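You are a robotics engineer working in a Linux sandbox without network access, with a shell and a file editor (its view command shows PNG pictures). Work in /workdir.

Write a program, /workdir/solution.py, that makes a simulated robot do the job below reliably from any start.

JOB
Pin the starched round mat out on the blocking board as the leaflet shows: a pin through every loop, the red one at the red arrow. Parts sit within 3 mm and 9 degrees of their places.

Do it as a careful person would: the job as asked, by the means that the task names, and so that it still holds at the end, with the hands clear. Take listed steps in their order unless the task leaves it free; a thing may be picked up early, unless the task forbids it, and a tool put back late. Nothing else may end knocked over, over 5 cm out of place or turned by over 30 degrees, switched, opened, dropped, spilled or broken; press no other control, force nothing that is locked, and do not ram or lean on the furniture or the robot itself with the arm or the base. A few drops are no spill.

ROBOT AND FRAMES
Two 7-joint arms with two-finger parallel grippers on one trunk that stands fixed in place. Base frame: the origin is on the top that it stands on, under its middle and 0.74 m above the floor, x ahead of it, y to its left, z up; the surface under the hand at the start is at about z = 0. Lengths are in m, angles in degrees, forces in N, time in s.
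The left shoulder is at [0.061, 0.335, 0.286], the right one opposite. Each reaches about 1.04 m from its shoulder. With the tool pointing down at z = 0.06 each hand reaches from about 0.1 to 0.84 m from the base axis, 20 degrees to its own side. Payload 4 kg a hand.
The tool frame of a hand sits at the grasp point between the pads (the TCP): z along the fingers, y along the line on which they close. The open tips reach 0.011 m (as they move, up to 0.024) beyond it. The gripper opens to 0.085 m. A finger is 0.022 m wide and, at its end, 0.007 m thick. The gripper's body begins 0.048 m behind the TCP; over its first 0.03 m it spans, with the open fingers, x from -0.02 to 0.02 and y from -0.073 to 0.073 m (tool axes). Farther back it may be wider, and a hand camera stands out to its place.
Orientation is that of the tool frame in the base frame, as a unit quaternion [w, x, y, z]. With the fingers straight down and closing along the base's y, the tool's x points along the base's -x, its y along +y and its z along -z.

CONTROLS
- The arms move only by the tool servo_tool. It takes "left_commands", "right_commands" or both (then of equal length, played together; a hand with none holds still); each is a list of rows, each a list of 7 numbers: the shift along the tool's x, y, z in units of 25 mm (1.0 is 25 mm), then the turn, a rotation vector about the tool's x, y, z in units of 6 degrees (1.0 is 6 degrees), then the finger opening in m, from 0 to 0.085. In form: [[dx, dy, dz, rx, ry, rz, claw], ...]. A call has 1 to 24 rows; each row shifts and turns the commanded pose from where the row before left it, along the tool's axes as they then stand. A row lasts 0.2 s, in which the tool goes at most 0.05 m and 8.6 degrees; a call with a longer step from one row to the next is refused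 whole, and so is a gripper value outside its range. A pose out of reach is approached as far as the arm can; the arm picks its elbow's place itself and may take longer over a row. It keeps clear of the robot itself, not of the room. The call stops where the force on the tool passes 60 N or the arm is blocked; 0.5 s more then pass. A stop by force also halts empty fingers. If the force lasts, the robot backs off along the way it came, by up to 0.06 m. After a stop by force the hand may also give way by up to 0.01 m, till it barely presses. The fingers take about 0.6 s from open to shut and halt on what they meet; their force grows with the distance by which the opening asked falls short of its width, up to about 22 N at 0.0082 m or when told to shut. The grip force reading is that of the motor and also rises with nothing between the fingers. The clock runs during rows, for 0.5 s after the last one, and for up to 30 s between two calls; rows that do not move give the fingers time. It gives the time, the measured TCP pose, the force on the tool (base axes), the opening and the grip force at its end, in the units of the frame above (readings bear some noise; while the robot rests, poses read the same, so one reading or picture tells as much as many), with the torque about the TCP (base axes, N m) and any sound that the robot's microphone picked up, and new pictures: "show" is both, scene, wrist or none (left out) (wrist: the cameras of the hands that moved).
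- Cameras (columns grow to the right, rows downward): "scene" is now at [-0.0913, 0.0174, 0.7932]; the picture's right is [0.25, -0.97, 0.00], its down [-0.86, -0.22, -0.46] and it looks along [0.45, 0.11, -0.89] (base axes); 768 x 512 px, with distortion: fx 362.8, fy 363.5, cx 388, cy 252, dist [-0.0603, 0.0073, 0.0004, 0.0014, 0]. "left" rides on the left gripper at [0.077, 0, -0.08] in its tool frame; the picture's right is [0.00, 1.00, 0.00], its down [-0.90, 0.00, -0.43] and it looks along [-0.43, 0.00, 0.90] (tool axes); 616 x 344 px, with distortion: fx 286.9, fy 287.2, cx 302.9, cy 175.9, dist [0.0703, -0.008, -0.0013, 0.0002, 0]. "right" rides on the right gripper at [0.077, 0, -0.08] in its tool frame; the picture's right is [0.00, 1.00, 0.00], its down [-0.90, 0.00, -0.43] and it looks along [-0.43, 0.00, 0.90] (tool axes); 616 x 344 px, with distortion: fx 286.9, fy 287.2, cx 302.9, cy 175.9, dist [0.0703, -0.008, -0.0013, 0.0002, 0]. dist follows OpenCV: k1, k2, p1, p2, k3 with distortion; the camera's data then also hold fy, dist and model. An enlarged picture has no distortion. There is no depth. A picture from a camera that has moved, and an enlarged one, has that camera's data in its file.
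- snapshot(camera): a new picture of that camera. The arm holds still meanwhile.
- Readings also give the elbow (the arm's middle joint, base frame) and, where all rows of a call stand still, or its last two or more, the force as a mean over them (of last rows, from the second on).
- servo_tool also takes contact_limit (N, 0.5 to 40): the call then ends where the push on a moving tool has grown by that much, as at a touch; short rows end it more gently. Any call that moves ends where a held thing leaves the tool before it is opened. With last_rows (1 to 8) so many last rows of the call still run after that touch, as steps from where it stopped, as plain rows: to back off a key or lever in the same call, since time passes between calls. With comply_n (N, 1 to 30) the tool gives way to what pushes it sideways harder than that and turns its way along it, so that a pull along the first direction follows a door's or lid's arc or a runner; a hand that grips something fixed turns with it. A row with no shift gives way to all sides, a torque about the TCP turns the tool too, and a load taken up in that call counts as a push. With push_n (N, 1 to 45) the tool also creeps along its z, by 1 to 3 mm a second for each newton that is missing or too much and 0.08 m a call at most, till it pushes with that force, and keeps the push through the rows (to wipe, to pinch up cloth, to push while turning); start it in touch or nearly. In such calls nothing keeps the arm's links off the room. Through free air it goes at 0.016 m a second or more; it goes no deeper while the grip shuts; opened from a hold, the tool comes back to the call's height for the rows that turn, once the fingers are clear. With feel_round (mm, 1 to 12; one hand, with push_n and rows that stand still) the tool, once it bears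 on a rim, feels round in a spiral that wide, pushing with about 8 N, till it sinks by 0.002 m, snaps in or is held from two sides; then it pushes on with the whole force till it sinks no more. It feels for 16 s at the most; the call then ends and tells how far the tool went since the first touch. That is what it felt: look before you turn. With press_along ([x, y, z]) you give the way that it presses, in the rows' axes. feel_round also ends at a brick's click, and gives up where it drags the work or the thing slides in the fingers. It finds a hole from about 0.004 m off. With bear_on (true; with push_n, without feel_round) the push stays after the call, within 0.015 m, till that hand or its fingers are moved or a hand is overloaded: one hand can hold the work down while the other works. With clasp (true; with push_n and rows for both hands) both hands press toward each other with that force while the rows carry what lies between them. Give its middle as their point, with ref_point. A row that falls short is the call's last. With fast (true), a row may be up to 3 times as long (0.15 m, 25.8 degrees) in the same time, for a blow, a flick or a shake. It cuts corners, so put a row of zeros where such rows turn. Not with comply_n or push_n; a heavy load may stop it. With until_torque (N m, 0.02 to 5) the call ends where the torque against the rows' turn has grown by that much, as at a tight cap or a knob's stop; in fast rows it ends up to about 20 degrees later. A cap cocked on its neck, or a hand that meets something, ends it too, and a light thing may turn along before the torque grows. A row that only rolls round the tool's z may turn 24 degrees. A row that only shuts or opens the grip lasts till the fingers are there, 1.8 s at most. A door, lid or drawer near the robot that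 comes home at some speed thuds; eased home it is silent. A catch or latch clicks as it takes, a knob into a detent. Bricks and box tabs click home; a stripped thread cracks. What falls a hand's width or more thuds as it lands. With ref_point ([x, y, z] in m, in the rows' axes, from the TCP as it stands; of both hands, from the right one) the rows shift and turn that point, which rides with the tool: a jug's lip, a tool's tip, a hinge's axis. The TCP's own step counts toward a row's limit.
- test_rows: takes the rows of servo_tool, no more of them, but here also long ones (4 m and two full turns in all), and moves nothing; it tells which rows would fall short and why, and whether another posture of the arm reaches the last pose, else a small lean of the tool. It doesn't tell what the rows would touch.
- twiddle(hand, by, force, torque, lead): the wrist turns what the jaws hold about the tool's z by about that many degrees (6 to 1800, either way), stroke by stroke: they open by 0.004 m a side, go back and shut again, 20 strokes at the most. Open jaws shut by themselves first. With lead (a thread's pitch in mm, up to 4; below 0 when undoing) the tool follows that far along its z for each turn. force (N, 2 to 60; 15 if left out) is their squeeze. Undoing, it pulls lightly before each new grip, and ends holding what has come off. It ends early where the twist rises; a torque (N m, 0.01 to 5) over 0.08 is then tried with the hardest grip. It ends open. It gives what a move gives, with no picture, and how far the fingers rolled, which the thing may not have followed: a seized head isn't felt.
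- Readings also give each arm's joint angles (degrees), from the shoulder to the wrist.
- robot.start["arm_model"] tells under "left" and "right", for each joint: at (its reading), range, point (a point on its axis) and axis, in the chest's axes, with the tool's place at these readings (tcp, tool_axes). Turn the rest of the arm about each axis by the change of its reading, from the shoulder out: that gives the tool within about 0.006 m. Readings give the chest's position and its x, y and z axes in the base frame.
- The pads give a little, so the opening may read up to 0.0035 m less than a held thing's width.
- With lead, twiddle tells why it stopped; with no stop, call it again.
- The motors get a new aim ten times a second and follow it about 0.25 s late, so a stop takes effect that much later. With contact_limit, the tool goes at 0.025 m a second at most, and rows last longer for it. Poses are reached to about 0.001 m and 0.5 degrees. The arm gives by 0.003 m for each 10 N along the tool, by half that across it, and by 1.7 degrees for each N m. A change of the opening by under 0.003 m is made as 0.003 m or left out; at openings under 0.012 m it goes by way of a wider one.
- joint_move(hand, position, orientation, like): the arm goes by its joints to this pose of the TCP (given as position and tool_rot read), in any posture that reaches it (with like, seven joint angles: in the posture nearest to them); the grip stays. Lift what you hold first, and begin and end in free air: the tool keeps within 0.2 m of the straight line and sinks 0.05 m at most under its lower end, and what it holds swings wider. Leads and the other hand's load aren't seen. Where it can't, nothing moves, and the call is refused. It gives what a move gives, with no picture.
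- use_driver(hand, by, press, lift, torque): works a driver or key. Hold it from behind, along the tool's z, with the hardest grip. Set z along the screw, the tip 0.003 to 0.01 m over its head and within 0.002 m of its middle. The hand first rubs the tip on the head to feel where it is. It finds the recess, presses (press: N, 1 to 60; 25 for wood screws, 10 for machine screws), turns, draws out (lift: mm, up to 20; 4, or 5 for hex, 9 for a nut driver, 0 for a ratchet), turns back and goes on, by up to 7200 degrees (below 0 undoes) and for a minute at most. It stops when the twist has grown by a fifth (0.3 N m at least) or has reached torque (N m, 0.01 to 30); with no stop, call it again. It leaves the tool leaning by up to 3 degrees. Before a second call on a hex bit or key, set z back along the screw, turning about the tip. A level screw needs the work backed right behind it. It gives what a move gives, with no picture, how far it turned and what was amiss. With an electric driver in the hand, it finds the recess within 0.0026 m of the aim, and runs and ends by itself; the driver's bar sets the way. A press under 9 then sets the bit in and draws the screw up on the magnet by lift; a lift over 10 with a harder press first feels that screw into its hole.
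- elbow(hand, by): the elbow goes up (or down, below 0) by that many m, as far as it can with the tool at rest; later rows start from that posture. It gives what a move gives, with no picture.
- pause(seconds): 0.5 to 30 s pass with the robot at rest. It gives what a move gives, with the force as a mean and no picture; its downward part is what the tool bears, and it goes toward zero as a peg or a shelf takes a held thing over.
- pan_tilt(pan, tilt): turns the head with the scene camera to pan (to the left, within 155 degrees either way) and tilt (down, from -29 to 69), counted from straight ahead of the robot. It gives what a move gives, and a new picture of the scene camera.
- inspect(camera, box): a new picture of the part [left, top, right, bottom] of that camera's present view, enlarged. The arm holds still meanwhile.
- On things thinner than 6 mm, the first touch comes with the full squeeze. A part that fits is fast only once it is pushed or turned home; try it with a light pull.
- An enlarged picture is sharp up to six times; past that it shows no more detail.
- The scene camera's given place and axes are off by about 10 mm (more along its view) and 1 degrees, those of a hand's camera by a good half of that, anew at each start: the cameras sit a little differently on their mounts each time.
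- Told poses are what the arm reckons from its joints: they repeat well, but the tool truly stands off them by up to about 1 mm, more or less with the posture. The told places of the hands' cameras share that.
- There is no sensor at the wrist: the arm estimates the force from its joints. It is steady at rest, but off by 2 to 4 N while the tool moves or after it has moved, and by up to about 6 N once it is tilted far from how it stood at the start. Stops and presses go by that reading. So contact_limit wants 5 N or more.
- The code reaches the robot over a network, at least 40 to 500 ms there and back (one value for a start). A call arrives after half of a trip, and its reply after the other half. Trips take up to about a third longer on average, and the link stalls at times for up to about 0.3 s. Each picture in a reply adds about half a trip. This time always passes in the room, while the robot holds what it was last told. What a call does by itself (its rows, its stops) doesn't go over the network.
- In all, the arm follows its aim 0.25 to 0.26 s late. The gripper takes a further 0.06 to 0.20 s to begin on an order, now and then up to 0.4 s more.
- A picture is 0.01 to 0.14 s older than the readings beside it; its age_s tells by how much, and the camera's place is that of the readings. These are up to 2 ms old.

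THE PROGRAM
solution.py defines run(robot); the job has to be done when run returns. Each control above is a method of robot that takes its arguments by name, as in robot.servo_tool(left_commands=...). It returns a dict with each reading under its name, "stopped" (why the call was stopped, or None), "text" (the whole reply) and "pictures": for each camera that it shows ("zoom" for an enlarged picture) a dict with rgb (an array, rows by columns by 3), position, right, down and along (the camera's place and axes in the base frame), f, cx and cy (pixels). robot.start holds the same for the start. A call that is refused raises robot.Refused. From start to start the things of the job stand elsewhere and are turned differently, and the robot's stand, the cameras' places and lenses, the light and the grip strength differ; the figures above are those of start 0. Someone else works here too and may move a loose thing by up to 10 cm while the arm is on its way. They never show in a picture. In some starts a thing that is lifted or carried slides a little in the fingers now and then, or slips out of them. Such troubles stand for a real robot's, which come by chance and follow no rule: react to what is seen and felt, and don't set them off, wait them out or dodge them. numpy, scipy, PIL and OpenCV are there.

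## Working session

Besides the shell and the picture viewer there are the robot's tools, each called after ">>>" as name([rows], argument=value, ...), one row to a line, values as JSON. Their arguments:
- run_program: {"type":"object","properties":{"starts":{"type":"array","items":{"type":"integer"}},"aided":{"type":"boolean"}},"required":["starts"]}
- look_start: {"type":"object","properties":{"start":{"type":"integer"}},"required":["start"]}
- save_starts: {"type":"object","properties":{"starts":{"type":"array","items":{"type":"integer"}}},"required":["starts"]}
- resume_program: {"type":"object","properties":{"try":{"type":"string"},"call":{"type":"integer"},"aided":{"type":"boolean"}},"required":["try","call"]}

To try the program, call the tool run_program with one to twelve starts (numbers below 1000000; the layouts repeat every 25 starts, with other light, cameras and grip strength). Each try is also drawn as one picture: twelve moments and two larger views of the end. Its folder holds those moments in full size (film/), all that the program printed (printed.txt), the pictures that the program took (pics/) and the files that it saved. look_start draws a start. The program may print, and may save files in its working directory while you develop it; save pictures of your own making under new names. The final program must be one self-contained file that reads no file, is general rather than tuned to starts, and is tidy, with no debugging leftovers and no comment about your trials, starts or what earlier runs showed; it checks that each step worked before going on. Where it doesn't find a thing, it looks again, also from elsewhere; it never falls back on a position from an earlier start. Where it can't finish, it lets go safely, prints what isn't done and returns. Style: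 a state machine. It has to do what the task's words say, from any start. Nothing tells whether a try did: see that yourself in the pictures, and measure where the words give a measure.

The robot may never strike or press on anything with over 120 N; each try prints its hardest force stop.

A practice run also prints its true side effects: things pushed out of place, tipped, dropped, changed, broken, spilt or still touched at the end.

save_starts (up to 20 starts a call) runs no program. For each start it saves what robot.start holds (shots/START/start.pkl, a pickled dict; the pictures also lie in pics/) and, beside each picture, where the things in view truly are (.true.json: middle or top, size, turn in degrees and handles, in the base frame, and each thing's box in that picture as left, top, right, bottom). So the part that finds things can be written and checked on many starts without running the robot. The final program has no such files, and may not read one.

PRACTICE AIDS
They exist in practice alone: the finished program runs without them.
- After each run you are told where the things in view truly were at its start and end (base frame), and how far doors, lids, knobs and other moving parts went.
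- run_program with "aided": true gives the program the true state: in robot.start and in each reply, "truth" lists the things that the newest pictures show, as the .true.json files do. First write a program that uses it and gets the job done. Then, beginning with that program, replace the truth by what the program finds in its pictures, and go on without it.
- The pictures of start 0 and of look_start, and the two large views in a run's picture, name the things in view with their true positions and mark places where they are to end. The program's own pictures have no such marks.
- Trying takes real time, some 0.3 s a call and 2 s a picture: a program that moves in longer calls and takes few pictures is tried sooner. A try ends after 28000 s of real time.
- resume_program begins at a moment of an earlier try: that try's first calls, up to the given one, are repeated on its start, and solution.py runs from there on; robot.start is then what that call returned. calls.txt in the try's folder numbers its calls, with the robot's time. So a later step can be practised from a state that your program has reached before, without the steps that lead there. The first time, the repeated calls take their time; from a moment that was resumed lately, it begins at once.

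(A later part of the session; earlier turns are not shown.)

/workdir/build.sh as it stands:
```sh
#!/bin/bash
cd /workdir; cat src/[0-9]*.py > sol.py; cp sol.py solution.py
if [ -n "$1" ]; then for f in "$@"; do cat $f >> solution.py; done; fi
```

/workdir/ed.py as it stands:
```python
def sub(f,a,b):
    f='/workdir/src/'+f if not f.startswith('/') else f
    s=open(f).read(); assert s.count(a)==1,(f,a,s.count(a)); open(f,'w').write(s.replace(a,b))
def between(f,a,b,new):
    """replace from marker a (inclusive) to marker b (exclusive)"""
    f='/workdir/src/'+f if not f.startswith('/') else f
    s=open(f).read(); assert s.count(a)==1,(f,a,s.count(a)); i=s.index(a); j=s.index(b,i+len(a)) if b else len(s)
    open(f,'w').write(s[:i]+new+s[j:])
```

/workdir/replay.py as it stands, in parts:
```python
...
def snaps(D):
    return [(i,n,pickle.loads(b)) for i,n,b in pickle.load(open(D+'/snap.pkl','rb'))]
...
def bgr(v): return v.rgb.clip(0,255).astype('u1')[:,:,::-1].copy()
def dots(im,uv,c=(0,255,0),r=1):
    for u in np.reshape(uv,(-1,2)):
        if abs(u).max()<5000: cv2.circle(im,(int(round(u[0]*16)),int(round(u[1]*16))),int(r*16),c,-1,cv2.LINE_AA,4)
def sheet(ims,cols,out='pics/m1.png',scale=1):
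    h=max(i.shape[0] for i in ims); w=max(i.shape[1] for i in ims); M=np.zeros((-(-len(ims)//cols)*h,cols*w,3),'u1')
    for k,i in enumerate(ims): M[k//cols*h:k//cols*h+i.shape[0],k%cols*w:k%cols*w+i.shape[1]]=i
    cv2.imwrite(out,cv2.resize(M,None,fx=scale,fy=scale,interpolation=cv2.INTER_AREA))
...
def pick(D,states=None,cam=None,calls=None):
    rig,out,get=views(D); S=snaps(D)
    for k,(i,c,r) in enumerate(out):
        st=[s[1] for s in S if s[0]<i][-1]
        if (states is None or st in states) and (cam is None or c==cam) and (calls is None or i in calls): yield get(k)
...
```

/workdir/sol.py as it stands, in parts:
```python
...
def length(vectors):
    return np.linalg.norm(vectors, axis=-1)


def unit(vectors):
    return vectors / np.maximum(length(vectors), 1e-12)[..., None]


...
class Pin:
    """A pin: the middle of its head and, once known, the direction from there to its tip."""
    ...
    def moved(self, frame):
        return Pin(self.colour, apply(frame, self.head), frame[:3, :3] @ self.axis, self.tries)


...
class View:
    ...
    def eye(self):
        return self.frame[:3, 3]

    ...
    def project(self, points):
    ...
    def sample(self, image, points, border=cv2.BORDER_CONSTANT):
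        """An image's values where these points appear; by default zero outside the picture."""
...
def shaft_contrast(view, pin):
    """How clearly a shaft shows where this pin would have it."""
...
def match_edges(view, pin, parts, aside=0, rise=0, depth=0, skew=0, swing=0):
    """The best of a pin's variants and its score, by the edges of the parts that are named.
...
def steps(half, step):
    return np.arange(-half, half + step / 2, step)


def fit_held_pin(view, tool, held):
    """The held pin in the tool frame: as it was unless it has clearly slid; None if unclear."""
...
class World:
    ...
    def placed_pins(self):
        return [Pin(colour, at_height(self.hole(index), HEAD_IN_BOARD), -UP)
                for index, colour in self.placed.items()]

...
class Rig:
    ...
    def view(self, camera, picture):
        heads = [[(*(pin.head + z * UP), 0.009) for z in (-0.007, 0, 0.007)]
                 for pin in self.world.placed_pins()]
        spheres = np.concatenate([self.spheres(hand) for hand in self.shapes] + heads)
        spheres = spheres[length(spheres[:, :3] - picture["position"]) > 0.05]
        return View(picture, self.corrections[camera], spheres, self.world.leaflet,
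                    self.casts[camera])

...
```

```bash
cd /workdir && export OMP_NUM_THREADS=1 OPENBLAS_NUM_THREADS=1 && ls runs | tail -30 && for d in runs/017_*; do echo == $d; cat $d/printed.txt; done; cat src/30_view.py; cat > upside.py <<'EOF'
from replay import *
from sol import *
import sys
R=[];IM={}
for D in sorted(glob.glob('runs/01[12567]_start*')):
    for v in pick(D,states=['check_pin'],cam='left'):
        s=v.world.placed_pins()[-1]
        pin, score = match_edges(v, s, ["ends", "waist"], aside=steps(2, 0.2), rise=steps(7, 0.2) + 4.5, skew=steps(1, 1), swing=steps(3, 3))
        up=Pin(s.colour,pin.head,-pin.axis)
        a=match_edges(v,up,['shaft'],aside=steps(1,.05))[1]
        b=match_edges(v,up,['shaft','tip'],aside=steps(1,.05))[1]
        R.append((a,b,score,D[5:],v.call)); im=bgr(v); dots(im,v.project(up.tip),r=3); IM[D[5:],v.call]=cv2.resize(im,(300,int(300*im.shape[0]/im.shape[1])))
R.sort(reverse=True); print(len(R)); [print(np.round(r[:3],2),r[3:]) for r in R[:16]]; print(np.percentile([r[0] for r in R],[50,95]))
sheet([IM[r[3:]] for r in R[:12]],4)
EOF
time python upside.py
```

```text
013_start15
013_start16
013_start18
013_start19
013_start22
013_start29
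014_start100
014_start101
014_start102
014_start103
014_start104
014_start105
014_start106
014_start107
014_start108
014_start109
014_start110
014_start111
015_start103
015_start104
015_start106
015_start109
015_start111
016_start100
016_start103
016_start107
016_start108
017_start100
017_start101
017_start108
== runs/017_start100
FLIPPED, stage 1
Done: the mat is pinned out.
real 672 cpu 41
== runs/017_start101
set_pin: stopped in row 8 (left hand): the held thing left the tool; the commanded pose is now the measured one
FLIPPED, stage 1
FLIPPED, stage 2
stood on its head at [ 5.64006131e-01  4.95051385e-01 -3.46944695e-18]
Done: the mat is pinned out.
real 958 cpu 57
== runs/017_start108
grip_pin: the pin has moved
inspect_pin: the pin is no longer there
FLIPPED, stage 1
FLIPPED, stage 2
stood on its head at [3.60814523e-01 3.42899085e-01 3.46944695e-18]
Done: the mat is pinned out.
real 902 cpu 62
# ---------------------------------------------------------------- pictures

# Hue (degrees) and strength of each colour in the plane of log(red/green) and log(blue/green).
COLOURS = {"wood": (-71, -55, 0.45, 1.1), "block": (-54, -36, 0.42, 0.95),
           "yellow": (-85, -71, 0.8, 3), "brown": (-40, -20, 0.75, 3),
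           "red": (-19, 3, 0.8, 5), "pink": (6, 35, 0.6, 5), "blue": (100, 170, 0.22, 5)}

# The logarithms of red, green and blue, less that of green, of the board's wood in plain light.
WOOD_TINT = (0.335, 0, -0.65)


def camera_pose(picture):
    axes = np.array([picture["right"], picture["down"], picture["along"]]).T
    return pose(Rotation.from_matrix(axes).as_matrix(), picture["position"])


class View:
    """A picture with its camera. What the robot, a set pin or the leaflet hides is not open."""

    def __init__(self, picture, correction, robot_spheres=(), leaflet=None, cast=0):
        self.rgb = np.asarray(picture["rgb"], np.float32)
        self.told = camera_pose(picture)
        self.frame = self.told @ correction
        self.focal = np.array([picture["f"], picture.get("fy", picture["f"])], float)
        self.middle = np.array([picture["cx"], picture["cy"]], float)
        self.distortion = np.array(picture.get("dist", np.zeros(5)), float)
        self.size = np.array(self.rgb.shape[1::-1])
        self.logs = np.log(cv2.GaussianBlur(self.rgb, (0, 0), 0.7) + 4)
        self.remove_cast(cast)
        self.past_robot, self.open = self.unhidden(robot_spheres, leaflet)
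        self.on_leaflet = self.past_robot > self.open

    @property
    def eye(self):
        return self.frame[:3, 3]

    def remove_cast(self, cast):
        """Takes a colour cast out of the picture and works out the colours that are left."""
        self.logs = self.logs - np.float32(cast)
        self.warmth = self.logs[..., 0] - self.logs[..., 1]
        self.blueness = self.logs[..., 2] - self.logs[..., 1]
        self.hue = np.degrees(np.arctan2(self.blueness, self.warmth))
        self.strength = np.hypot(self.warmth, self.blueness)
        self.light = self.logs[..., :2].mean(-1)

    def unhidden(self, spheres, leaflet):
        """Masks of what is seen past the robot, and past both the robot and the leaflet."""
        u, v = np.meshgrid(*[np.linspace(0, n - 1, n // 3) for n in self.size])
        rays, robot, paper = self.rays(np.stack([u, v], -1)), u < 0, u < 0
        for *centre, radius in spheres:
            way = np.array(centre) - self.eye
            if length(way) > radius:
                robot |= rays @ way > np.sqrt(way @ way - radius ** 2)
        if leaflet is not None:
            eye, rays = apply(inverse(leaflet), self.eye), rays @ leaflet[:3, :3]
            reach = -(eye @ LEAFLET_FACE) / np.minimum(rays @ LEAFLET_FACE, -1e-6)
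            _, y, z = np.moveaxis(eye + reach[..., None] * rays, -1, 0)
            paper = (reach > 0) & (abs(y) < LEAFLET_WIDTH / 2) & (z > 0.016) & (z < LEAFLET_TOP)
        return [cv2.resize(1 - hidden.astype(np.float32), tuple(self.size),
                           interpolation=cv2.INTER_NEAREST) for hidden in (robot, robot | paper)]

    def project(self, points):
        local = apply(inverse(self.frame), points)
        depth = np.maximum(local[..., 2], 1e-3)
        x, y = np.clip(local[..., 0] / depth, -2, 2), np.clip(local[..., 1] / depth, -2, 2)
        k1, k2, p1, p2, k3 = self.distortion
        r2 = x * x + y * y
        gain = 1 + r2 * (k1 + r2 * (k2 + r2 * k3))
        bent = np.stack([x * gain + 2 * p1 * x * y + p2 * (r2 + 2 * x * x),
                         y * gain + p1 * (r2 + 2 * y * y) + 2 * p2 * x * y], -1)
        return bent * self.focal + self.middle

    def rays(self, pixels):
        plain = (np.asarray(pixels, float) - self.middle) / self.focal
        if self.distortion.any() and plain.size:
            plain = cv2.undistortPoints(plain.reshape(-1, 1, 2), np.eye(3),
                                        self.distortion).reshape(plain.shape)
        local = np.concatenate([plain, np.ones(plain.shape[:-1] + (1,))], -1)
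        return unit(local) @ self.frame[:3, :3].T

    def on_level(self, pixels, z):
        rays = self.rays(pixels)
        return self.eye + rays * (z - self.eye[2]) / np.minimum(rays[..., 2:], -1e-3)

    def pixel_size(self, point):
        return apply(inverse(self.frame), point)[2] / self.focal[0]

    def sample(self, image, points, border=cv2.BORDER_CONSTANT):
        """An image's values where these points appear; by default zero outside the picture."""
        pixels = self.project(points).astype(np.float32)
        flat = pixels.reshape(-1, 2)
        padded = np.r_[flat, np.zeros((-len(flat) % 1024, 2), np.float32)].reshape(-1, 1024, 2)
        values = cv2.remap(np.asarray(image, np.float32), padded, None, cv2.INTER_LINEAR,
                           borderMode=border)
        channels = image.shape[2:]
        return values.reshape((-1,) + channels)[:len(flat)].reshape(pixels.shape[:-1] + channels)

    def sees(self, points):
        return self.sample(self.open, points) > 0.99

    def mask(self, *colours):
        found = np.zeros(self.hue.shape, bool)
        for low, high, weak, strong in map(COLOURS.get, colours):
            found |= ((self.hue > low) & (self.hue < high)
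                      & (self.strength > weak) & (self.strength < strong))
        return found

    def outline(self, mask):
        """Pixels along the border of a mask, except where the border is not the thing's own."""
        fine = cv2.resize(cv2.GaussianBlur(mask.astype(np.float32), (0, 0), 0.7), None,
                          fx=3, fy=3, interpolation=cv2.INTER_LINEAR)
        lines, _ = cv2.findContours((fine > 0.42).astype(np.uint8), cv2.RETR_LIST,
                                    cv2.CHAIN_APPROX_NONE)
        pixels = np.concatenate([line[::3, 0] for line in lines] + [np.zeros((0, 2), int)])
        free = cv2.erode(self.open, np.ones((5, 5)), borderValue=0)
        return (pixels[free[pixels[:, 1] // 3, pixels[:, 0] // 3] > 0] - 1) / 3


def thinned(items, count):
    return items[::len(items) // count + 1]


def opened(mask, size):
    shape = cv2.getStructuringElement(cv2.MORPH_ELLIPSE, (int(size) | 1,) * 2)
    return cv2.morphologyEx(mask.astype(np.uint8), cv2.MORPH_OPEN, shape)


def peak(scores):
    return np.unravel_index(np.argmax(scores), scores.shape)


def robust(misses):
    """Residuals for a least-squares fit in which outliers count for little."""
    return np.sign(misses) * np.sqrt(np.log1p(misses ** 2))


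298
[1.9  1.22 2.08] ('017_start101', 356)
[1.52 0.93 2.1 ] ('017_start108', 227)
[1.43 0.73 1.47] ('016_start108', 726)
[1.42 0.93 2.09] ('017_start100', 147)
[1.38 0.93 2.11] ('011_start3', 562)
[1.33 1.04 2.23] ('016_start108', 151)
[1.27 0.86 2.04] ('015_start109', 242)
[1.24 0.77 2.21] ('016_start100', 475)
[1.16 1.   2.35] ('016_start108', 651)
[1.12 0.82 1.73] ('011_start7', 192)
[1.08 0.69 2.33] ('011_start3', 373)
[1.08 0.66 1.93] ('012_start2', 447)
[1.07 0.82 1.73] ('012_start24', 177)
[1.06 0.91 2.26] ('016_start100', 121)
[1.03 0.65 2.1 ] ('011_start3', 458)
[1.02 0.75 2.25] ('012_start13', 101)
[0.25409485 1.02092569]
real	0m36.246s
user	0m33.265s
sys	0m3.612s
```

View /workdir/pics/m1.png

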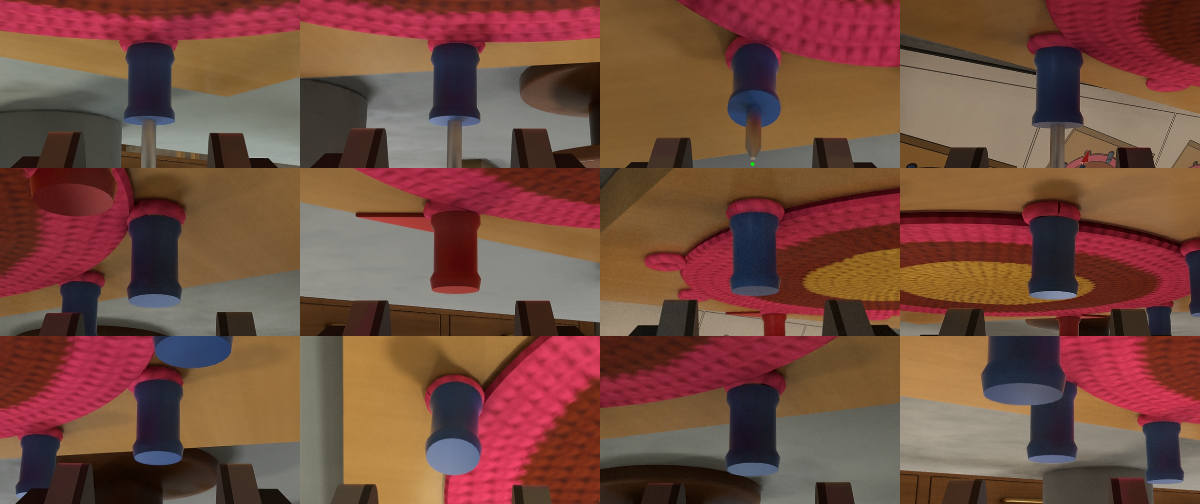

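```bash
cd /workdir && export OMP_NUM_THREADS=1 OPENBLAS_NUM_THREADS=1 && grep -n "HEAD_HALF\b.*=\|^[A-Z_, ]* = " src/10_geometry.py | head -40; grep -n "class Pin" -A32 src/*.py | head -60; cat > upside.py <<'EOF'
from replay import *
from sol import *
import sys
def bar(v,pin,a0,a1,half=1):
    side=unit(np.cross(pin.axis,v.eye-pin.head))
    along=np.linspace(a0,a1,8)[:,None,None,None]*pin.axis
    across=(steps(half,0.1)[:,None]+[-2.5,-1.5,1.5,2.5])[...,None]*side
    L=v.sample(v.logs,pin.head+(along+across)/1000,cv2.BORDER_REPLICATE)
    d=np.stack([L[:,:,0]-L[:,:,1],L[:,:,3]-L[:,:,2]])
    return length(np.median(d,1)).min(0).max(), np.median(length(d),1).min(0).max()
R=[];IM={}
for D in sorted(glob.glob('runs/01[12567]_start*')):
    for v in pick(D,states=['check_pin'],cam='left'):
        s=v.world.placed_pins()[-1]
        pin, score = match_edges(v, s, ["ends", "waist"], aside=steps(2, 0.2), rise=steps(7, 0.2) + 4.5, skew=steps(1, 1), swing=steps(3, 3))
        up=Pin(s.colour,pin.head,-pin.axis)
        R.append((*bar(v,up,13,19),*bar(v,up,14,22),D[5:],v.call)); im=bgr(v); dots(im,v.project(up.head+up.axis*np.array([[.013],[.019],[.023]])),r=3); IM[D[5:],v.call]=cv2.resize(im,(300,int(300*im.shape[0]/im.shape[1])))
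R.sort(reverse=True); print(len(R)); [print(np.round(r[:4],2),r[4:]) for r in R[:16]]; print(np.percentile([r[0] for r in R],[50,95]))
sheet([IM[r[4:]] for r in R[:12]],4)
EOF
time python upside.py
```

```text
19:BOARD_SIDE, BOARD_TOP = 0.26, 0.02
20:OUTER_RING, INNER_RING, HOLE_RADIUS, LOOPS = 0.104, 0.068, 0.0024, 10
21:MAT_RADIUS, MAT_THICK = 0.0974, 0.004
22:LOOP_RADIUS, YARN_RADIUS = 0.0064, 0.0019
23:BLOCK_SIZE, BLOCK_TOP = (0.205, 0.08), 0.02
24:STAND_RADIUS, STAND_TOP = 0.08, 0.046
25:LEAFLET_WIDTH, LEAFLET_DEPTH, LEAFLET_TOP = 0.42, 0.15, 0.265
26:HEAD_RADIUS, HEAD_HALF, SHAFT_RADIUS, PIN_TIP = 0.007, 0.0105, 0.002, 0.0275
27:FINGER_HALF, FINGER_TIP, WIDE_FINGER_TIP = 0.011, 0.024, 0.0224
28:MAT_TOP = BOARD_TOP + MAT_THICK
29:HEAD_IN_BLOCK, HEAD_IN_BOARD = 0.0325, 0.0345
32:PIN_ORDER = [(0, "red")] + [(hole, "blue") for hole in (5, 2, 7, 3, 8, 1, 6, 4, 9)]
34:UP = np.array([0.0, 0.0, 1.0])
35:LEAFLET_FACE = np.array([-LEAFLET_TOP, 0, LEAFLET_DEPTH]) / np.hypot(LEAFLET_TOP, LEAFLET_DEPTH)
src/10_geometry.py:161:class Pin:
src/10_geometry.py-162-    """A pin: the middle of its head and, once known, the direction from there to its tip."""
src/10_geometry.py-163-    colour: str
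src/10_geometry.py-164-    head: np.ndarray
src/10_geometry.py-165-    axis: np.ndarray = None
src/10_geometry.py-166-    tries: int = 0
src/10_geometry.py-167-
src/10_geometry.py-168-    @property
src/10_geometry.py-169-    def tip(self):
src/10_geometry.py-170-        return self.head + PIN_TIP * self.axis
src/10_geometry.py-171-
src/10_geometry.py-172-    def moved(self, frame):
src/10_geometry.py-173-        return Pin(self.colour, apply(frame, self.head), frame[:3, :3] @ self.axis, self.tries)
src/10_geometry.py-174-
src/10_geometry.py-175-
298
[0.82 0.81 0.79 0.8 ] ('017_start108', 227)
[0.72 0.72 0.24 0.78] ('017_start101', 356)
[0.63 0.65 0.56 0.57] ('016_start108', 726)
[0.39 0.39 0.37 0.39] ('017_start100', 147)
[0.19 0.25 0.3  0.33] ('015_start109', 301)
[0.18 0.2  0.11 0.14] ('016_start100', 380)
[0.18 0.17 0.09 0.14] ('016_start108', 651)
[0.17 0.2  0.15 0.18] ('017_start108', 488)
[0.17 0.19 0.08 0.19] ('012_start8', 435)
[0.15 0.2  0.07 0.1 ] ('015_start109', 242)
[0.15 0.2  0.17 0.18] ('012_start13', 296)
[0.13 0.15 0.15 0.2 ] ('011_start1', 152)
[0.13 0.2  0.09 0.12] ('011_start1', 455)
[0.13 0.21 0.12 0.15] ('015_start111', 454)
[0.12 0.19 0.15 0.22] ('012_start9', 311)
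[0.12 0.15 0.06 0.1 ] ('012_start14', 133)
[0.02227964 0.11997815]
real	0m37.225s
user	0m34.751s
sys	0m3.279s
```

View /workdir/pics/m1.png

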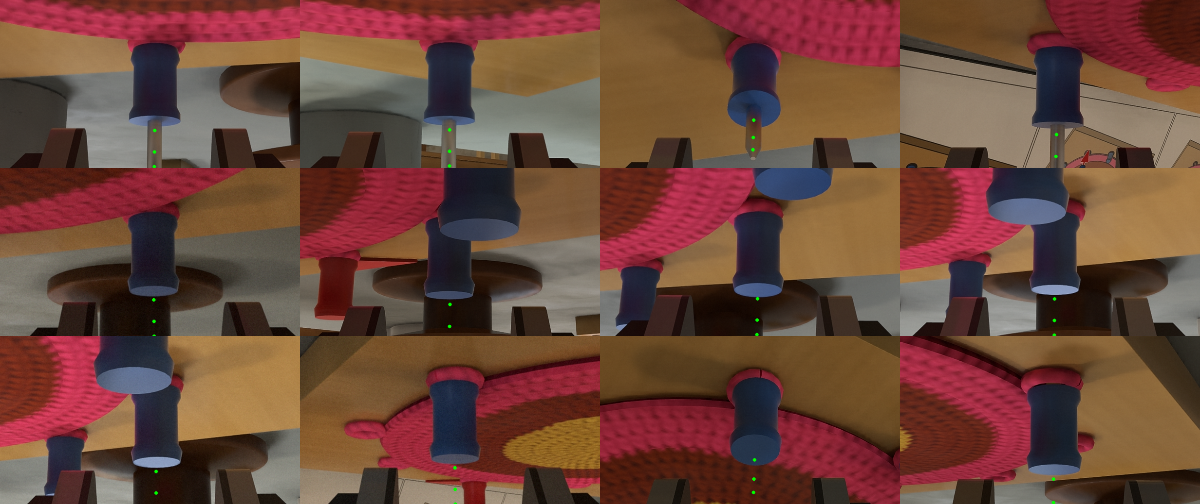

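```bash
cd /workdir && export OMP_NUM_THREADS=1 OPENBLAS_NUM_THREADS=1 && python - <<'EOF'
from ed import *
between('55_held.py','def standing_height','def top_shows','''def shaft_contrast(view, pin):
    """How clearly a picture shows the fainter of the two edges that a pin's shaft would have."""
    side = unit(np.cross(pin.axis, view.eye - pin.head))
    along = np.linspace(13, 19, 8)[:, None, None, None] * pin.axis
    across = (steps(1, 0.1)[:, None] + [-2.5, 2.5, -1.5, 1.5])[..., None] * side
    shades = view.sample(view.logs, pin.head + (along + across) / 1000, cv2.BORDER_REPLICATE)
    return length(np.median(shades[:, :, :2] - shades[:, :, 2:], 0)).min(1).max()


def standing_height(view, seated):
    """How far a pin stands above its seat in a hole; None if no pin stands there tip down."""
    pin, score = match_edges(view, seated, ["ends", "waist"], aside=steps(2, 0.2),
                             rise=steps(7, 0.2) + 4.5, skew=steps(1, 1), swing=steps(3, 3))
    if score < 1.5 or shaft_contrast(view, Pin(pin.colour, pin.head, -pin.axis)) > 0.25:
        return None
    ray = unit(pin.head - view.eye)
    height = view.eye[2] + ray[2] * length((seated.head - view.eye)[:2]) / length(ray[:2])
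    return height - seated.head[2]


''')
EOF
./build.sh dev_flip.py dev_rec.py dev_trace.py; cat > shafts2.py <<'EOF'
from replay import *
from sol import *
R=[];IM={}
for D in sorted(glob.glob('runs/01[12567]_start*')):
    S=snaps(D); last=None
    for v in pick(D,states=['set_pin'],cam='left'):
        s=[s for s in S if s[0]<v.call][-1][0]; first=s!=last; last=s
        if first: continue
        h=Pin(**v.snap['held']).moved(v.tool)
        g,a=match_edges(v,h,['shaft'],aside=steps(2,.05))
        R.append((shaft_contrast(v,g),a,fit_held_pin(v,v.tool,Pin(**v.snap['held'])) is None,D[5:],v.call)); im=bgr(v); IM[D[5:],v.call]=cv2.resize(im,(300,int(300*im.shape[0]/im.shape[1])))
R.sort(); print(len(R)); [print(np.round(r[:2],2),r[2:]) for r in R[:14]]; print(np.percentile([r[0] for r in R],[5,50]))
sheet([IM[r[3:]] for r in R[:12]],4)
R.sort(key=lambda r:r[1]);[print(np.round(r[:2],2),r[2:]) for r in R[:8]]
EOF
time python shafts2.py
```

```text
299
[0.01 0.06] (True, '017_start108', 222)
[0.01 0.61] (False, '017_start100', 142)
[0.03 0.07] (True, '017_start101', 351)
[0.04 1.49] (False, '017_start108', 307)
[0.05 1.43] (False, '015_start103', 213)
[0.05 0.04] (True, '016_start108', 721)
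[0.05 1.58] (False, '012_start24', 316)
[0.06 1.48] (False, '012_start5', 181)
[0.06 1.44] (False, '012_start8', 238)
[0.06 1.47] (False, '011_start6', 256)
[0.06 1.4 ] (False, '016_start103', 92)
[0.06 1.55] (False, '011_start20', 314)
[0.06 1.51] (False, '017_start101', 269)
[0.07 1.65] (False, '012_start14', 183)
[0.07692551 0.58298105]
[0.05 0.04] (True, '016_start108', 721)
[0.01 0.06] (True, '017_start108', 222)
[0.03 0.07] (True, '017_start101', 351)
[0.01 0.61] (False, '017_start100', 142)
[0.33 0.94] (False, '011_start7', 187)
[0.19 0.96] (False, '011_start7', 162)
[0.33 0.99] (False, '012_start23', 91)
[0.2  1.03] (False, '016_start107', 156)
real	1m1.920s
user	0m55.359s
sys	0m8.003s
```

View /workdir/pics/m1.png

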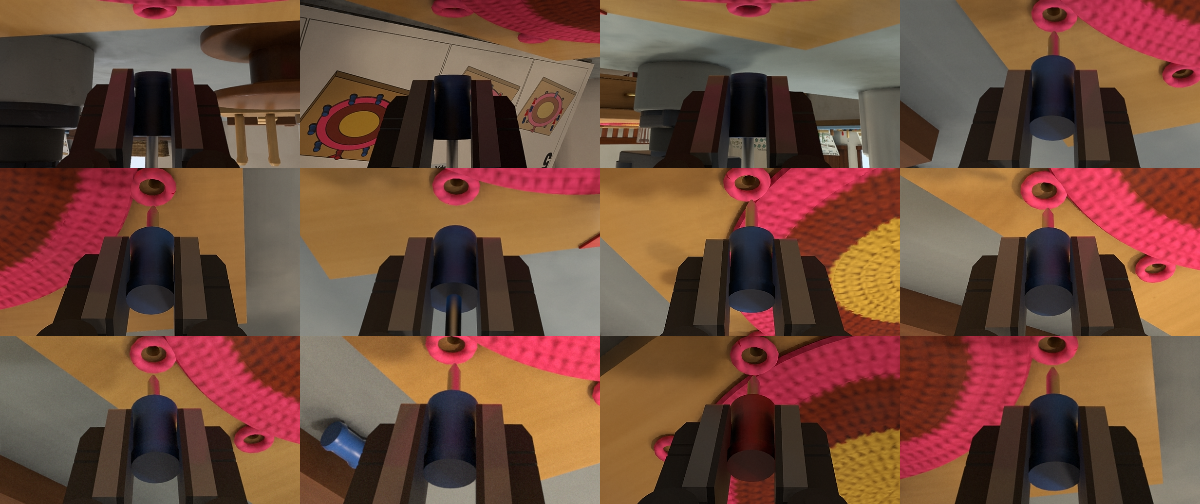

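>>> run_program(starts=[100,101,108], aided=true)

```text
start 100: the program ran to its end; ended at 949 s after 548 calls; force stops 0; side effects: none; picture: runs/018_start100/film.png
truly, at the start (base frame, m): blocking board middle [0.348, 0.105, 0.01], turned 169.0 degrees; starched round mat middle [0.265, -0.139, 0.048], turned -74.0 degrees; red blocking pin middle [0.339, 0.304, 0.007], turned 105.0 degrees; blue blocking pin middle [0.37, 0.449, 0.007], turned 5.0 degrees; blue blocking pin middle [0.424, 0.304, 0.007], turned 133.0 degrees; blue blocking pin middle [0.43, 0.488, 0.007], turned -14.0 degrees; blue blocking pin middle [0.415, 0.356, 0.024], turned 90.0 degrees; blue blocking pin middle [0.5, 0.473, 0.007], turned 98.0 degrees; blue blocking pin middle [0.475, 0.299, 0.007], turned -49.0 degrees; blue blocking pin middle [0.248, 0.491, 0.007], turned 13.0 degrees; blue blocking pin middle [0.255, 0.298, 0.007], turned 58.0 degrees; blue blocking pin middle [0.335, 0.396, 0.024], turned 90.0 degrees; pin block middle [0.375, 0.375, 0.01], turned -90.0 degrees; leaflet middle [0.629, 0.126, 0.133], turned -92.0 degrees
truly, at the end (base frame, m): blocking board middle [0.348, 0.105, 0.01], turned 169.0 degrees; starched round mat middle [0.349, 0.106, 0.022], turned -82.0 degrees; red blocking pin middle [0.329, 0.003, 0.026], turned -50.0 degrees; blue blocking pin middle [0.393, 0.012, 0.026], turned -40.0 degrees; blue blocking pin middle [0.44, 0.055, 0.026], turned 72.0 degrees; blue blocking pin middle [0.304, 0.199, 0.026], turned -81.0 degrees; blue blocking pin middle [0.451, 0.118, 0.026], turned 35.0 degrees; blue blocking pin middle [0.273, 0.033, 0.026], turned -66.0 degrees; blue blocking pin middle [0.257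, 0.155, 0.026], turned -130.0 degrees; blue blocking pin middle [0.424, 0.177, 0.026], turned 140.0 degrees; blue blocking pin middle [0.367, 0.208, 0.026], turned -170.0 degrees; blue blocking pin middle [0.246, 0.092, 0.026], turned 30.0 degrees; wooden peg middle [0.345, -0.47, 0.058], turned 90.0 degrees; wooden peg middle [0.395, -0.47, 0.058], turned 90.0 degrees; wooden peg middle [0.345, -0.52, 0.058], turned 90.0 degrees; pin block middle [0.375, 0.375, 0.01], turned -90.0 degrees
FLIPPED, stage 1
reject_pin: the pin does not sit in its hole
reject_pin: the pin does not sit in its hole
set_pin: the pin sits badly in the fingers or does not go in
Done: the mat is pinned out.
real 817 cpu 52

start 101: the program ran to its end; ended at 1204 s after 631 calls; force stops 0; side effects: none; picture: runs/018_start101/film.png
truly, at the start (base frame, m): blocking board middle [0.321, 0.173, 0.01], turned 96.0 degrees; starched round mat middle [0.391, -0.075, 0.048], turned -76.0 degrees; red blocking pin middle [0.355, 0.352, 0.007], turned -72.0 degrees; blue blocking pin middle [0.375, 0.446, 0.024], turned 90.0 degrees; blue blocking pin middle [0.375, 0.404, 0.024], turned 90.0 degrees; blue blocking pin middle [0.415, 0.446, 0.024], turned 90.0 degrees; blue blocking pin middle [0.457, 0.359, 0.007], turned 59.0 degrees; blue blocking pin middle [0.536, 0.478, 0.007], turned 99.0 degrees; blue blocking pin middle [0.516, 0.387, 0.007], turned 66.0 degrees; blue blocking pin middle [0.306, 0.496, 0.007], turned 85.0 degrees; blue blocking pin middle [0.251, 0.351, 0.007], turned 88.0 degrees; blue blocking pin middle [0.428, 0.499, 0.007], turned 67.0 degrees; pin block middle [0.375, 0.425, 0.01], turned -90.0 degrees; leaflet middle [0.639,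 0.2, 0.133], turned -90.0 degrees
truly, at the end (base frame, m): blocking board middle [0.321, 0.173, 0.01], turned 96.0 degrees; starched round mat middle [0.32, 0.174, 0.022], turned -85.0 degrees; red blocking pin middle [0.218, 0.163, 0.026], turned -85.0 degrees; blue blocking pin middle [0.363, 0.077, 0.026], turned 4.0 degrees; blue blocking pin middle [0.343, 0.274, 0.026], turned 86.0 degrees; blue blocking pin middle [0.279, 0.268, 0.026], turned 100.0 degrees; blue blocking pin middle [0.299, 0.072, 0.026], turned -55.0 degrees; blue blocking pin middle [0.41, 0.12, 0.026], turned 25.0 degrees; blue blocking pin middle [0.231, 0.226, 0.026], turned -99.0 degrees; blue blocking pin middle [0.243, 0.104, 0.026], turned 76.0 degrees; blue blocking pin middle [0.425, 0.184, 0.026], turned -19.0 degrees; blue blocking pin middle [0.399, 0.242, 0.026], turned -25.0 degrees; wooden peg middle [0.345, -0.42, 0.058], turned 90.0 degrees; wooden peg middle [0.395, -0.42, 0.058], turned 90.0 degrees; wooden peg middle [0.345, -0.47, 0.058], turned 90.0 degrees; wooden peg middle [0.395, -0.47, 0.058], turned 90.0 degrees
set_pin: stopped (left hand): the held thing left the tool; the commanded pose is now the measured one
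FLIPPED, stage 1
set_pin: stopped in row 4 (left hand): the held thing left the tool; the commanded pose is now the measured one
grip_pin: the pin has moved
FLIPPED, stage 2
stood on its head at [ 5.63781636e-01  4.95206733e-01 -3.46944695e-18]
Done: the mat is pinned out.
real 989 cpu 72

start 108: the program ran to its end; ended at 1273 s after 674 calls; force stops 0; side effects: none; picture: runs/018_start108/film.png
truly, at the start (base frame, m): blocking board middle [0.278, 0.029, 0.01], turned 41.0 degrees; starched round mat middle [0.133, -0.14, 0.048], turned -127.0 degrees; red blocking pin middle [0.373, 0.203, 0.007], turned -98.0 degrees; blue blocking pin middle [0.513, 0.263, 0.007], turned -55.0 degrees; blue blocking pin middle [0.445, 0.197, 0.024], turned 45.0 degrees; blue blocking pin middle [0.511, 0.293, 0.007], turned 36.0 degrees; blue blocking pin middle [0.419, 0.141, 0.007], turned 87.0 degrees; blue blocking pin middle [0.586, 0.217, 0.007], turned -52.0 degrees; blue blocking pin middle [0.496, 0.066, 0.007], turned 13.0 degrees; blue blocking pin middle [0.367, 0.316, 0.007], turned -129.0 degrees; blue blocking pin middle [0.325, 0.295, 0.007], turned 21.0 degrees; blue blocking pin middle [0.446, 0.255, 0.024], turned 45.0 degrees; leaflet middle [0.494, -0.135, 0.133], turned -135.0 degrees; pin block middle [0.46, 0.212, 0.01], turned -135.0 degrees
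truly, at the end (base frame, m): blocking board middle [0.278, 0.029, 0.01], turned 41.0 degrees; starched round mat middle [0.279, 0.029, 0.022], turned -139.0 degrees; red blocking pin middle [0.209, 0.108, 0.026], turned -66.0 degrees; blue blocking pin middle [0.177, 0.052, 0.026], turned 65.0 degrees; blue blocking pin middle [0.183, -0.012, 0.026], turned -10.0 degrees; blue blocking pin middle [0.379, 0.006, 0.026], turned -55.0 degrees; blue blocking pin middle [0.347, -0.049, 0.026], turned -80.0 degrees; blue blocking pin middle [0.288, -0.075, 0.026], turned -45.0 degrees; blue blocking pin middle [0.268, 0.133, 0.026], turned 68.0 degrees; blue blocking pin middle [0.331, 0.119, 0.026], turned 71.0 degrees; blue blocking pin middle [0.374, 0.07, 0.026], turned 140.0 degrees; blue blocking pin middle [0.225, -0.06, 0.026], turned -35.0 degrees; leaflet middle [0.494, -0.135, 0.133], turned -135.0 degrees; pin block middle [0.457, 0.21, 0.01], turned -134.0 degrees; drying stand middle [0.133, -0.139, 0.023], turned 42.0 degrees
FLIPPED, stage 1
reject_pin: the pin does not sit in its hole
set_pin: the pin sits badly in the fingers or does not go in
grip_pin: there is no room to grip the pin
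FLIPPED, stage 2
stood on its head at [0.35953295 0.34294553 0.        ]
FLIPPED, stage 3
stood on its head at [0.41319794 0.25227779 0.02      ]
set_pin: the pin sits badly in the fingers or does not go in
Done: the mat is pinned out.
real 1164 cpu 122
```

```bash
cd /workdir && cat src/60_world.py; sed -n '/^def pin_mask/,$p' src/50_parts.py
```

```text
# ---------------------------------------------------------------- what the arm must avoid

# The rail on the left wall, which begins at this distance from the far wall.
RAIL_BEGINS, RAIL_DEPTH, RAIL_HEIGHT, RAIL_HALF = 0.69, 0.085, 0.4, 0.06

# The room left to the next workplace, as (reach from the far wall, height).
NEIGHBOUR_STEPS = ((0.24, LEAFLET_TOP), (0.7, 0.12))


class World:
    """What is known about the room and the things of the job."""

    def __init__(self):
        self.walls, self.leaflet, self.block, self.stand = [], None, None, None
        self.board, self.mat = None, None
        self.loose = []
        self.placed = {}
        self.trunk, self.other_arm, self.bare_table = None, None, None
        self.neighbour = -2.0

    def hole(self, index):
        return apply(self.board, ring(OUTER_RING)[index])

    def placed_pins(self):
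        return [Pin(colour, at_height(self.hole(index), HEAD_IN_BOARD), -UP)
                for index, colour in self.placed.items()]

    def mat_miss(self):
        """How far the mat is from its place; two pins leave it no room to turn."""
        if len(self.placed) > 1:
            return length((self.mat - self.board)[:2, 3])
        return mat_error(self.mat, self.board)

    def move_board(self, board):
        """Notes a new pose of the board, and of the mat if that lies on it."""
        if self.mat is not None and mat_error(self.mat, self.board) < 0.05:
            self.mat = board @ inverse(self.board) @ self.mat
        self.board = board

    def note_pins(self, view):
        """Brings the list of loose pins up to date with a picture; returns those seen in it."""
        unmatched, seen = list(self.loose), []
        for found in find_pins(view, self):
            ray = unit(found.head - view.eye)
            misses = {pin: length(np.cross(pin.head - view.eye, ray))
                      for pin in unmatched if pin.colour == found.colour}
            pin = min(misses, key=misses.get, default=None)
            if pin is None or misses[pin] > 0.014:
                pin = found
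            else:
                unmatched.remove(pin)
                whole = view.sees(found.head + ring(0.014)).all()
                if found.axis is not None or whole and (pin.axis is None or misses[pin] > 0.005):
                    pin.head, pin.axis = found.head, found.axis
            seen.append(pin)
        self.loose = seen + [pin for pin in unmatched
                             if not view.sees(pin.head + ring(0.008)).all()
                             or pin.axis is not None
                             and view.sample(view.mask(pin.colour), pin.head) > 0.5
                             and all(length(pin.head - other.head) > 0.011 for other in seen)]
        return seen

    def free_reach(self, outward, distance):
        """How far it is surely free toward a wall: nearly up to it, or as far as a pin lies."""
        reaches = [pin.head @ outward + HEAD_RADIUS for pin in self.loose if pin.axis is not None]
        return np.clip(max(reaches, default=0), distance - 0.006, distance + 0.004)

    def room_distance(self, points):
        """Distance to the walls, their rail, the next workplace, the leaflet and the robot."""
        (ahead, far), (aside, side) = self.walls
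        from_far, from_side, height = far - points @ ahead, side - points @ aside, points[..., 2]
        found = [segment_distance(points, *self.trunk) - 0.07,
                 outside(from_side - RAIL_DEPTH, RAIL_BEGINS - from_far,
                         abs(height - RAIL_HEIGHT) - RAIL_HALF)]
        found += [self.free_reach(*wall) - points @ wall[0] for wall in self.walls]
        found += [outside(points @ aside - self.neighbour, from_far - depth, height - top)
                  for depth, top in NEIGHBOUR_STEPS]
        local = apply(inverse(self.leaflet), points)
        found.append(outside(local @ LEAFLET_FACE, abs(local[..., 1]) - LEAFLET_WIDTH / 2,
                             local[..., 2] - LEAFLET_TOP) - 0.003)
        centres, radii = self.other_arm[:, :3], self.other_arm[:, 3]
        squares = ((points ** 2).sum(-1)[..., None] - 2 * points @ centres.T
                   + (centres ** 2).sum(-1))
        found.append((np.sqrt(np.maximum(squares, 0)) - radii).min(-1) - 0.03)
        return np.min(found, 0)

    def things_distance(self, points, ignore=()):
        """Distance to the things on the table, leaving out those named in ignore."""
        found = [slab_distance(points, self.board, (BOARD_SIDE, BOARD_SIDE))
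                 + ("board" in ignore)]
        if self.block is not None:
            found.append(slab_distance(points, self.block, BLOCK_SIZE))
        if self.stand is not None:
            found.append(outside(length((points - self.stand)[..., :2]) - STAND_RADIUS,
                                 points[..., 2] - STAND_TOP))
        if self.mat is not None and "mat" not in ignore:
            local = apply(inverse(self.mat), points)
            found.append(outside(length(local[..., :2]) - OUTER_RING - LOOP_RADIUS,
                                 local[..., 2] - MAT_THICK / 2))
        for pin in self.loose + self.placed_pins():
            if pin in ignore:
                continue
            if pin.axis is None:
                found.append(length(points - pin.head) - 0.014)
                continue
            found.append(segment_distance(points, pin.head - 0.006 * pin.axis,
                                          pin.head + 0.006 * pin.axis) - 0.0082)
            found.append(segment_distance(points, pin.head, pin.tip) - SHAFT_RADIUS)
        return np.min(found, 0)

    def clearance(self, tools, opening, ignore=(), load=None):
        """Free room round the hand at these tool poses; load is points that the hand carries."""
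        pads = finger_points(opening)
        spheres = np.r_[np.c_[pads, np.zeros(len(pads))], hand_spheres(opening)]
        if load is not None:
            spheres = np.r_[spheres, load]
        points = spheres[:, :3] @ np.swapaxes(tools[..., :3, :3], -1, -2) + tools[..., None, :3, 3]
        table = points[..., 2] + (np.arange(len(spheres)) < len(pads)) + (spheres[:, 2] > -0.01)
        nearest = np.min([table, self.room_distance(points),
                          self.things_distance(points, ignore)], 0)
        return (nearest - spheres[:, 3]).min(-1)

    def support(self, point, mat=True):
        """The height of the surface under a point."""
        heights = [0.0]
        if slab_distance(at_height(point, 0), self.board, (BOARD_SIDE, BOARD_SIDE)) < 0:
            heights.append(BOARD_TOP)
        if self.block is not None and slab_distance(at_height(point, 0), self.block,
                                                    BLOCK_SIZE) < 0:
            heights.append(BLOCK_TOP)
        if mat and self.mat is not None and length((point - self.mat[:3, 3])[:2]) < MAT_RADIUS:
            heights.append(self.mat[2, 3] + MAT_THICK / 2)
        return max(heights)


def pin_mask(view, colour, near):
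    """Where the picture has a pin's colour, without highlights and thin fringes."""
    mask = opened(view.mask(colour), 3)
    lines, _ = cv2.findContours(mask, cv2.RETR_LIST, cv2.CHAIN_APPROX_SIMPLE)
    pixel = view.pixel_size(near)
    for line in lines:
        if cv2.contourArea(line) * pixel ** 2 < 1e-4:
            cv2.drawContours(mask, [line], 0, 1, cv2.FILLED)
    solid = cv2.dilate(opened(mask, 0.005 / pixel), np.ones((int(0.003 / pixel) | 1,) * 2))
    return (mask & solid) > 0


def fit_pin(sightings, guess, height_doubt, tilt_doubt):
    """Fits a head to outlines, given as (view, pixels); gives the pin and how well it fits."""
    upright = abs(guess.axis[2]) > 0.9
    aside = across(guess.axis)[0] if upright else unit(np.cross(UP, guess.axis))
    swings = np.array([aside, np.cross(guess.axis, aside)])
    doubt = np.array([0.02, 0.02, height_doubt, tilt_doubt if upright else 1, tilt_doubt])

    def trial(values):
        return Pin(guess.colour, guess.head + values[:3], unit(guess.axis + values[3:] @ swings))

    values = np.zeros(5)
    for reach, scale in ((0.005, 0.0015), (0.0015, 0.0003)):
        near = [(view, thinned(pixels[abs(head_misses(view, trial(values), pixels)) < reach], 90))
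                for view, pixels in sightings]
        values = least_squares(lambda v: np.concatenate(
            [robust(head_misses(view, trial(v), pixels) / scale) for view, pixels in near]
            + [v / doubt]), values, x_scale=[0.001] * 3 + [0.1] * 2, max_nfev=20).x
    pin = trial(values)
    return pin, min(outline_share(view, pin, pixels) for view, pixels in sightings)


def outline_share(view, pin, pixels):
    """The share of the way round a pin's head along which the pixels follow its outline."""
    slack = max(0.00035, view.pixel_size(pin.head))
    close = pixels[abs(head_misses(view, pin, pixels)) < slack]
    return len(np.unique(bearing(close - view.project(pin.head)) // 6)) / 60


def shaft_contrast(view, pin):
    """How clearly a shaft shows where this pin would have it."""
    aside = unit(np.cross(pin.axis, pin.head - view.eye))
    line = pin.head + np.linspace(0.014, 0.023, 12)[:, None] * pin.axis
    steps = [length((view.sample(view.logs, line + side * 0.0011 * aside)
                     - view.sample(view.logs, line + side * 0.003 * aside)).mean(0))
             for side in (-1, 1)]
    return min(min(steps) + 0.15 * max(steps), 0.4) * view.sees(line).mean()


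def guess_pins(view, colour, blob, support):
    """The lying and the upright pin that cover a patch of colour best."""
    pixels = thinned(np.argwhere(blob)[:, ::-1], 400)
    middle = pixels.mean(0)
    lying = support(view.on_level(middle, 0.027)) + HEAD_RADIUS
    guesses = []
    for height, axes in ((lying, heading(np.arange(0, 180, 15.0))), (HEAD_IN_BLOCK, [-UP])):
        found = []
        for axis in axes:
            corners = np.concatenate(head_hulls(view, Pin(colour, view.on_level(middle, height),
                                                          axis))) - middle
            ways = heading(np.arange(0, 360, 15.0))[:, :2]
            extents = (corners @ ways.T).max(0)
            rim = ways * (extents / np.maximum(ways @ ways.T, 1e-3)).min(1)[:, None]
            inner, outer = [cv2.remap(blob.astype(np.float32),
                                      (pixels[:, None] + scale * rim).astype(np.float32), None,
                                      cv2.INTER_LINEAR).mean(1) for scale in (0.78, 1.15)]
            scores = inner - 0.5 * outer
            found.append((scores.max(), view.on_level(pixels[np.argmax(scores)], height), axis))
        guesses.append(Pin(colour, *max(found, key=lambda entry: entry[0])[1:]))
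    return guesses


def resting_pin(view, colour, blob, support):
    """The pin, lying flat or standing in a hole, that a patch of colour shows, and its fit."""
    sightings = [(view, view.outline(blob))]
    lying, upright = guess_pins(view, colour, blob, support)
    either_way = [fit_pin(sightings, Pin(colour, lying.head, way * lying.axis), 1e-4, 0.004)
                  for way in (1, -1)]
    best = max(either_way, key=lambda fit: fit[1] + 2 * shaft_contrast(view, fit[0]))
    return max(best, fit_pin(sightings, upright, 3e-4, 0.03), key=lambda fit: fit[1])


def pin_from_two_views(views, colour, near):
    """The pose of a pin that lies in any way at all, and how well it fits."""
    sightings, normal, moment = [], np.zeros((3, 3)), np.zeros(3)
    for view in views:
        mask = pin_mask(view, colour, near).astype(np.uint8)
        count, labels, _, middles = cv2.connectedComponentsWithStats(mask)
        if count < 2:
            return None, 0
        label = 1 + np.argmin(length(middles[1:] - view.project(near)))
        sightings.append((view, view.outline(labels == label)))
        ray = view.rays(middles[label])
        normal += np.eye(3) - np.outer(ray, ray)
        moment += view.eye - ray * (ray @ view.eye)
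    head = np.linalg.solve(normal + 1e-4 * np.eye(3), moment + 1e-4 * near)
    axes = [UP, -UP] + [unit(heading(yaw) + rise * UP)
                        for yaw in range(0, 360, 60) for rise in (-0.6, 0.6)]
    fits = [fit_pin(sightings, Pin(colour, head, axis), 0.02, 1) for axis in axes]
    return max(((pin, share) for pin, share in fits if pin.tip[2] > -0.004), default=(None, 0),
               key=lambda fit: fit[1] + sum(shaft_contrast(view, fit[0]) for view in views) / 2)


def find_pins(view, world):
    """The loose pins in a picture; their axes too where it is close enough to tell."""
    middle = view.on_level(view.size / 2, 0.01)
    u, v = np.meshgrid(*map(np.arange, view.size))
    x, y, _ = np.moveaxis(apply(inverse(world.board), view.on_level(np.stack([u, v], -1),
                                                                    BOARD_TOP)), -1, 0)
    arrow = (x < BOARD_SIDE / 2 + 0.002) & (abs(y) < 1.25 * (x - BOARD_SIDE / 2 + 0.018))
    excluded = view.on_leaflet | arrow & view.mask("red")
    for pin in world.placed_pins():
        excluded |= head_area(view, pin, 0.003)
    pins = []
    for colour in ("red", "blue"):
        mask = pin_mask(view, colour, middle) & ~excluded
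        count, labels = cv2.connectedComponents(mask.astype(np.uint8))
        for label in range(1, count):
            pins += pins_in_patch(view, colour, labels == label, world.support)
    return [pin for pin in pins
            if all(pin.head @ outward < distance for outward, distance in world.walls)]


def pins_in_patch(view, colour, blob, support):
    pins = []
    for _ in range(3):
        pixels = np.argwhere(blob)[:, ::-1]
        if len(pixels) < 12:
            break
        raised = support(view.on_level(pixels.mean(0), 0.03)) > 0
        pin = Pin(colour, view.on_level(pixels.mean(0), 0.031 if raised else HEAD_RADIUS))
        pixel = view.pixel_size(pin.head)
        if not 6e-5 < len(pixels) * pixel ** 2 < 1.3e-3:
            break
        if pixel < 0.0005:
            fitted, share = resting_pin(view, colour, blob, support)
            pin = fitted if share > 0.62 else pin
        pins.append(pin)
        if pin.axis is None:
            break
        blob = opened(blob & ~head_area(view, pin), 0.003 / pixel) > 0
    return pins
```

```bash
cd /workdir && export OMP_NUM_THREADS=1 OPENBLAS_NUM_THREADS=1 && python - <<'EOF'
from ed import *
sub('55_held.py','''def shaft_contrast(view, pin):
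    """How clearly a picture shows the fainter of the two edges that a pin's shaft would have."""''','''def shaft_shows(view, pin):
    """Whether a picture shows both edges that this pin's shaft would have next to its head."""''')
sub('55_held.py',".min(1).max()\n",".min(1).max() > 0.25\n")
sub('55_held.py',"shaft_contrast(view, Pin(pin.colour, pin.head, -pin.axis)) > 0.25","shaft_shows(view, Pin(pin.colour, pin.head, -pin.axis))")
EOF
./build.sh; python - <<'EOF'
import ast,collections
t=ast.parse(open('/workdir/sol.py').read())
def dup(body,where):
    n=[]
    for x in body:
        if isinstance(x,(ast.FunctionDef,ast.ClassDef)): n.append(x.name)
        if isinstance(x,ast.Assign): n+=[y.id for tt in x.targets for y in ast.walk(tt) if isinstance(y,ast.Name)]
        if isinstance(x,ast.ClassDef): dup(x.body,x.name)
    print(where,[k for k,c in collections.Counter(n).items() if c>1])
dup(t.body,'module')
EOF
grep -n -B14 -A26 "press_pin" runs/018_start100/trace.txt | head -120
```

```text
Setback []
Refusal []
Pin []
Kinematics []
View []
World []
Rig []
Arm []
Grip []
Job []
module []
40-   find_hole [-0.3  0.1  0. ]
41-   fit_held_pin (array([0., 0., 0.]), np.float64(0.0))
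42-[135] t=222.6 insert
43-[139] t=230.5 check_pin
44-   standing_height 0.1
45-[140] t=230.5 inspect_pin
46-[146] t=242.6 grip_pin
47-[158] t=265.2 set_pin
48-   loop_shows True
49-   find_hole [-0.6 -0.3  0. ]
50-   fit_held_pin (array([0., 0., 0.]), np.float64(0.0))
51-[166] t=276.7 insert
52-[170] t=284.8 check_pin
53-   standing_height None
54:[171] t=284.8 press_pin
55-[183] t=305.4 recover
56-[183] t=305.4 inspect_pin
57-[185] t=307.5 grip_pin
58-[195] t=323.8 set_pin
59-   loop_shows True
60-   find_hole [-1.4 -1.3  0. ]
61-   fit_held_pin (array([0., 0., 0.]), np.float64(0.0))
62-[200] t=327.9 insert
63-[204] t=336.2 check_pin
64-   standing_height None
65:[205] t=336.2 press_pin
66-[221] t=367.0 recover
67-[221] t=367.0 inspect_pin
68-[224] t=373.4 grip_pin
69-[234] t=390.7 set_pin
70-   loop_shows True
71-   find_hole [-1.4 -1.   0. ]
72-   fit_held_pin None
73-   SETBACK the pin sits badly in the fingers or does not go in
74-[240] t=396.3 recover
75-[241] t=397.5 lay_pin
76-[254] t=418.1 grip_pin
77-[267] t=438.3 lay_pin
78-[278] t=457.6 grip_pin
79-[289] t=477.3 set_pin
80-   loop_shows True
81-   find_hole [-0.8 -1.8  0. ]
82-   fit_held_pin (array([0., 0., 0.]), np.float64(0.0))
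83-[298] t=491.0 insert
84-[302] t=498.8 check_pin
85-   standing_height 0.7
86-[303] t=498.8 inspect_pin
87-[309] t=511.3 grip_pin
88-[321] t=536.5 set_pin
89-   loop_shows True
90-   find_hole [-0.8  0.9  0. ]
91-   fit_held_pin (array([0., 0., 0.]), np.float64(0.0))
```

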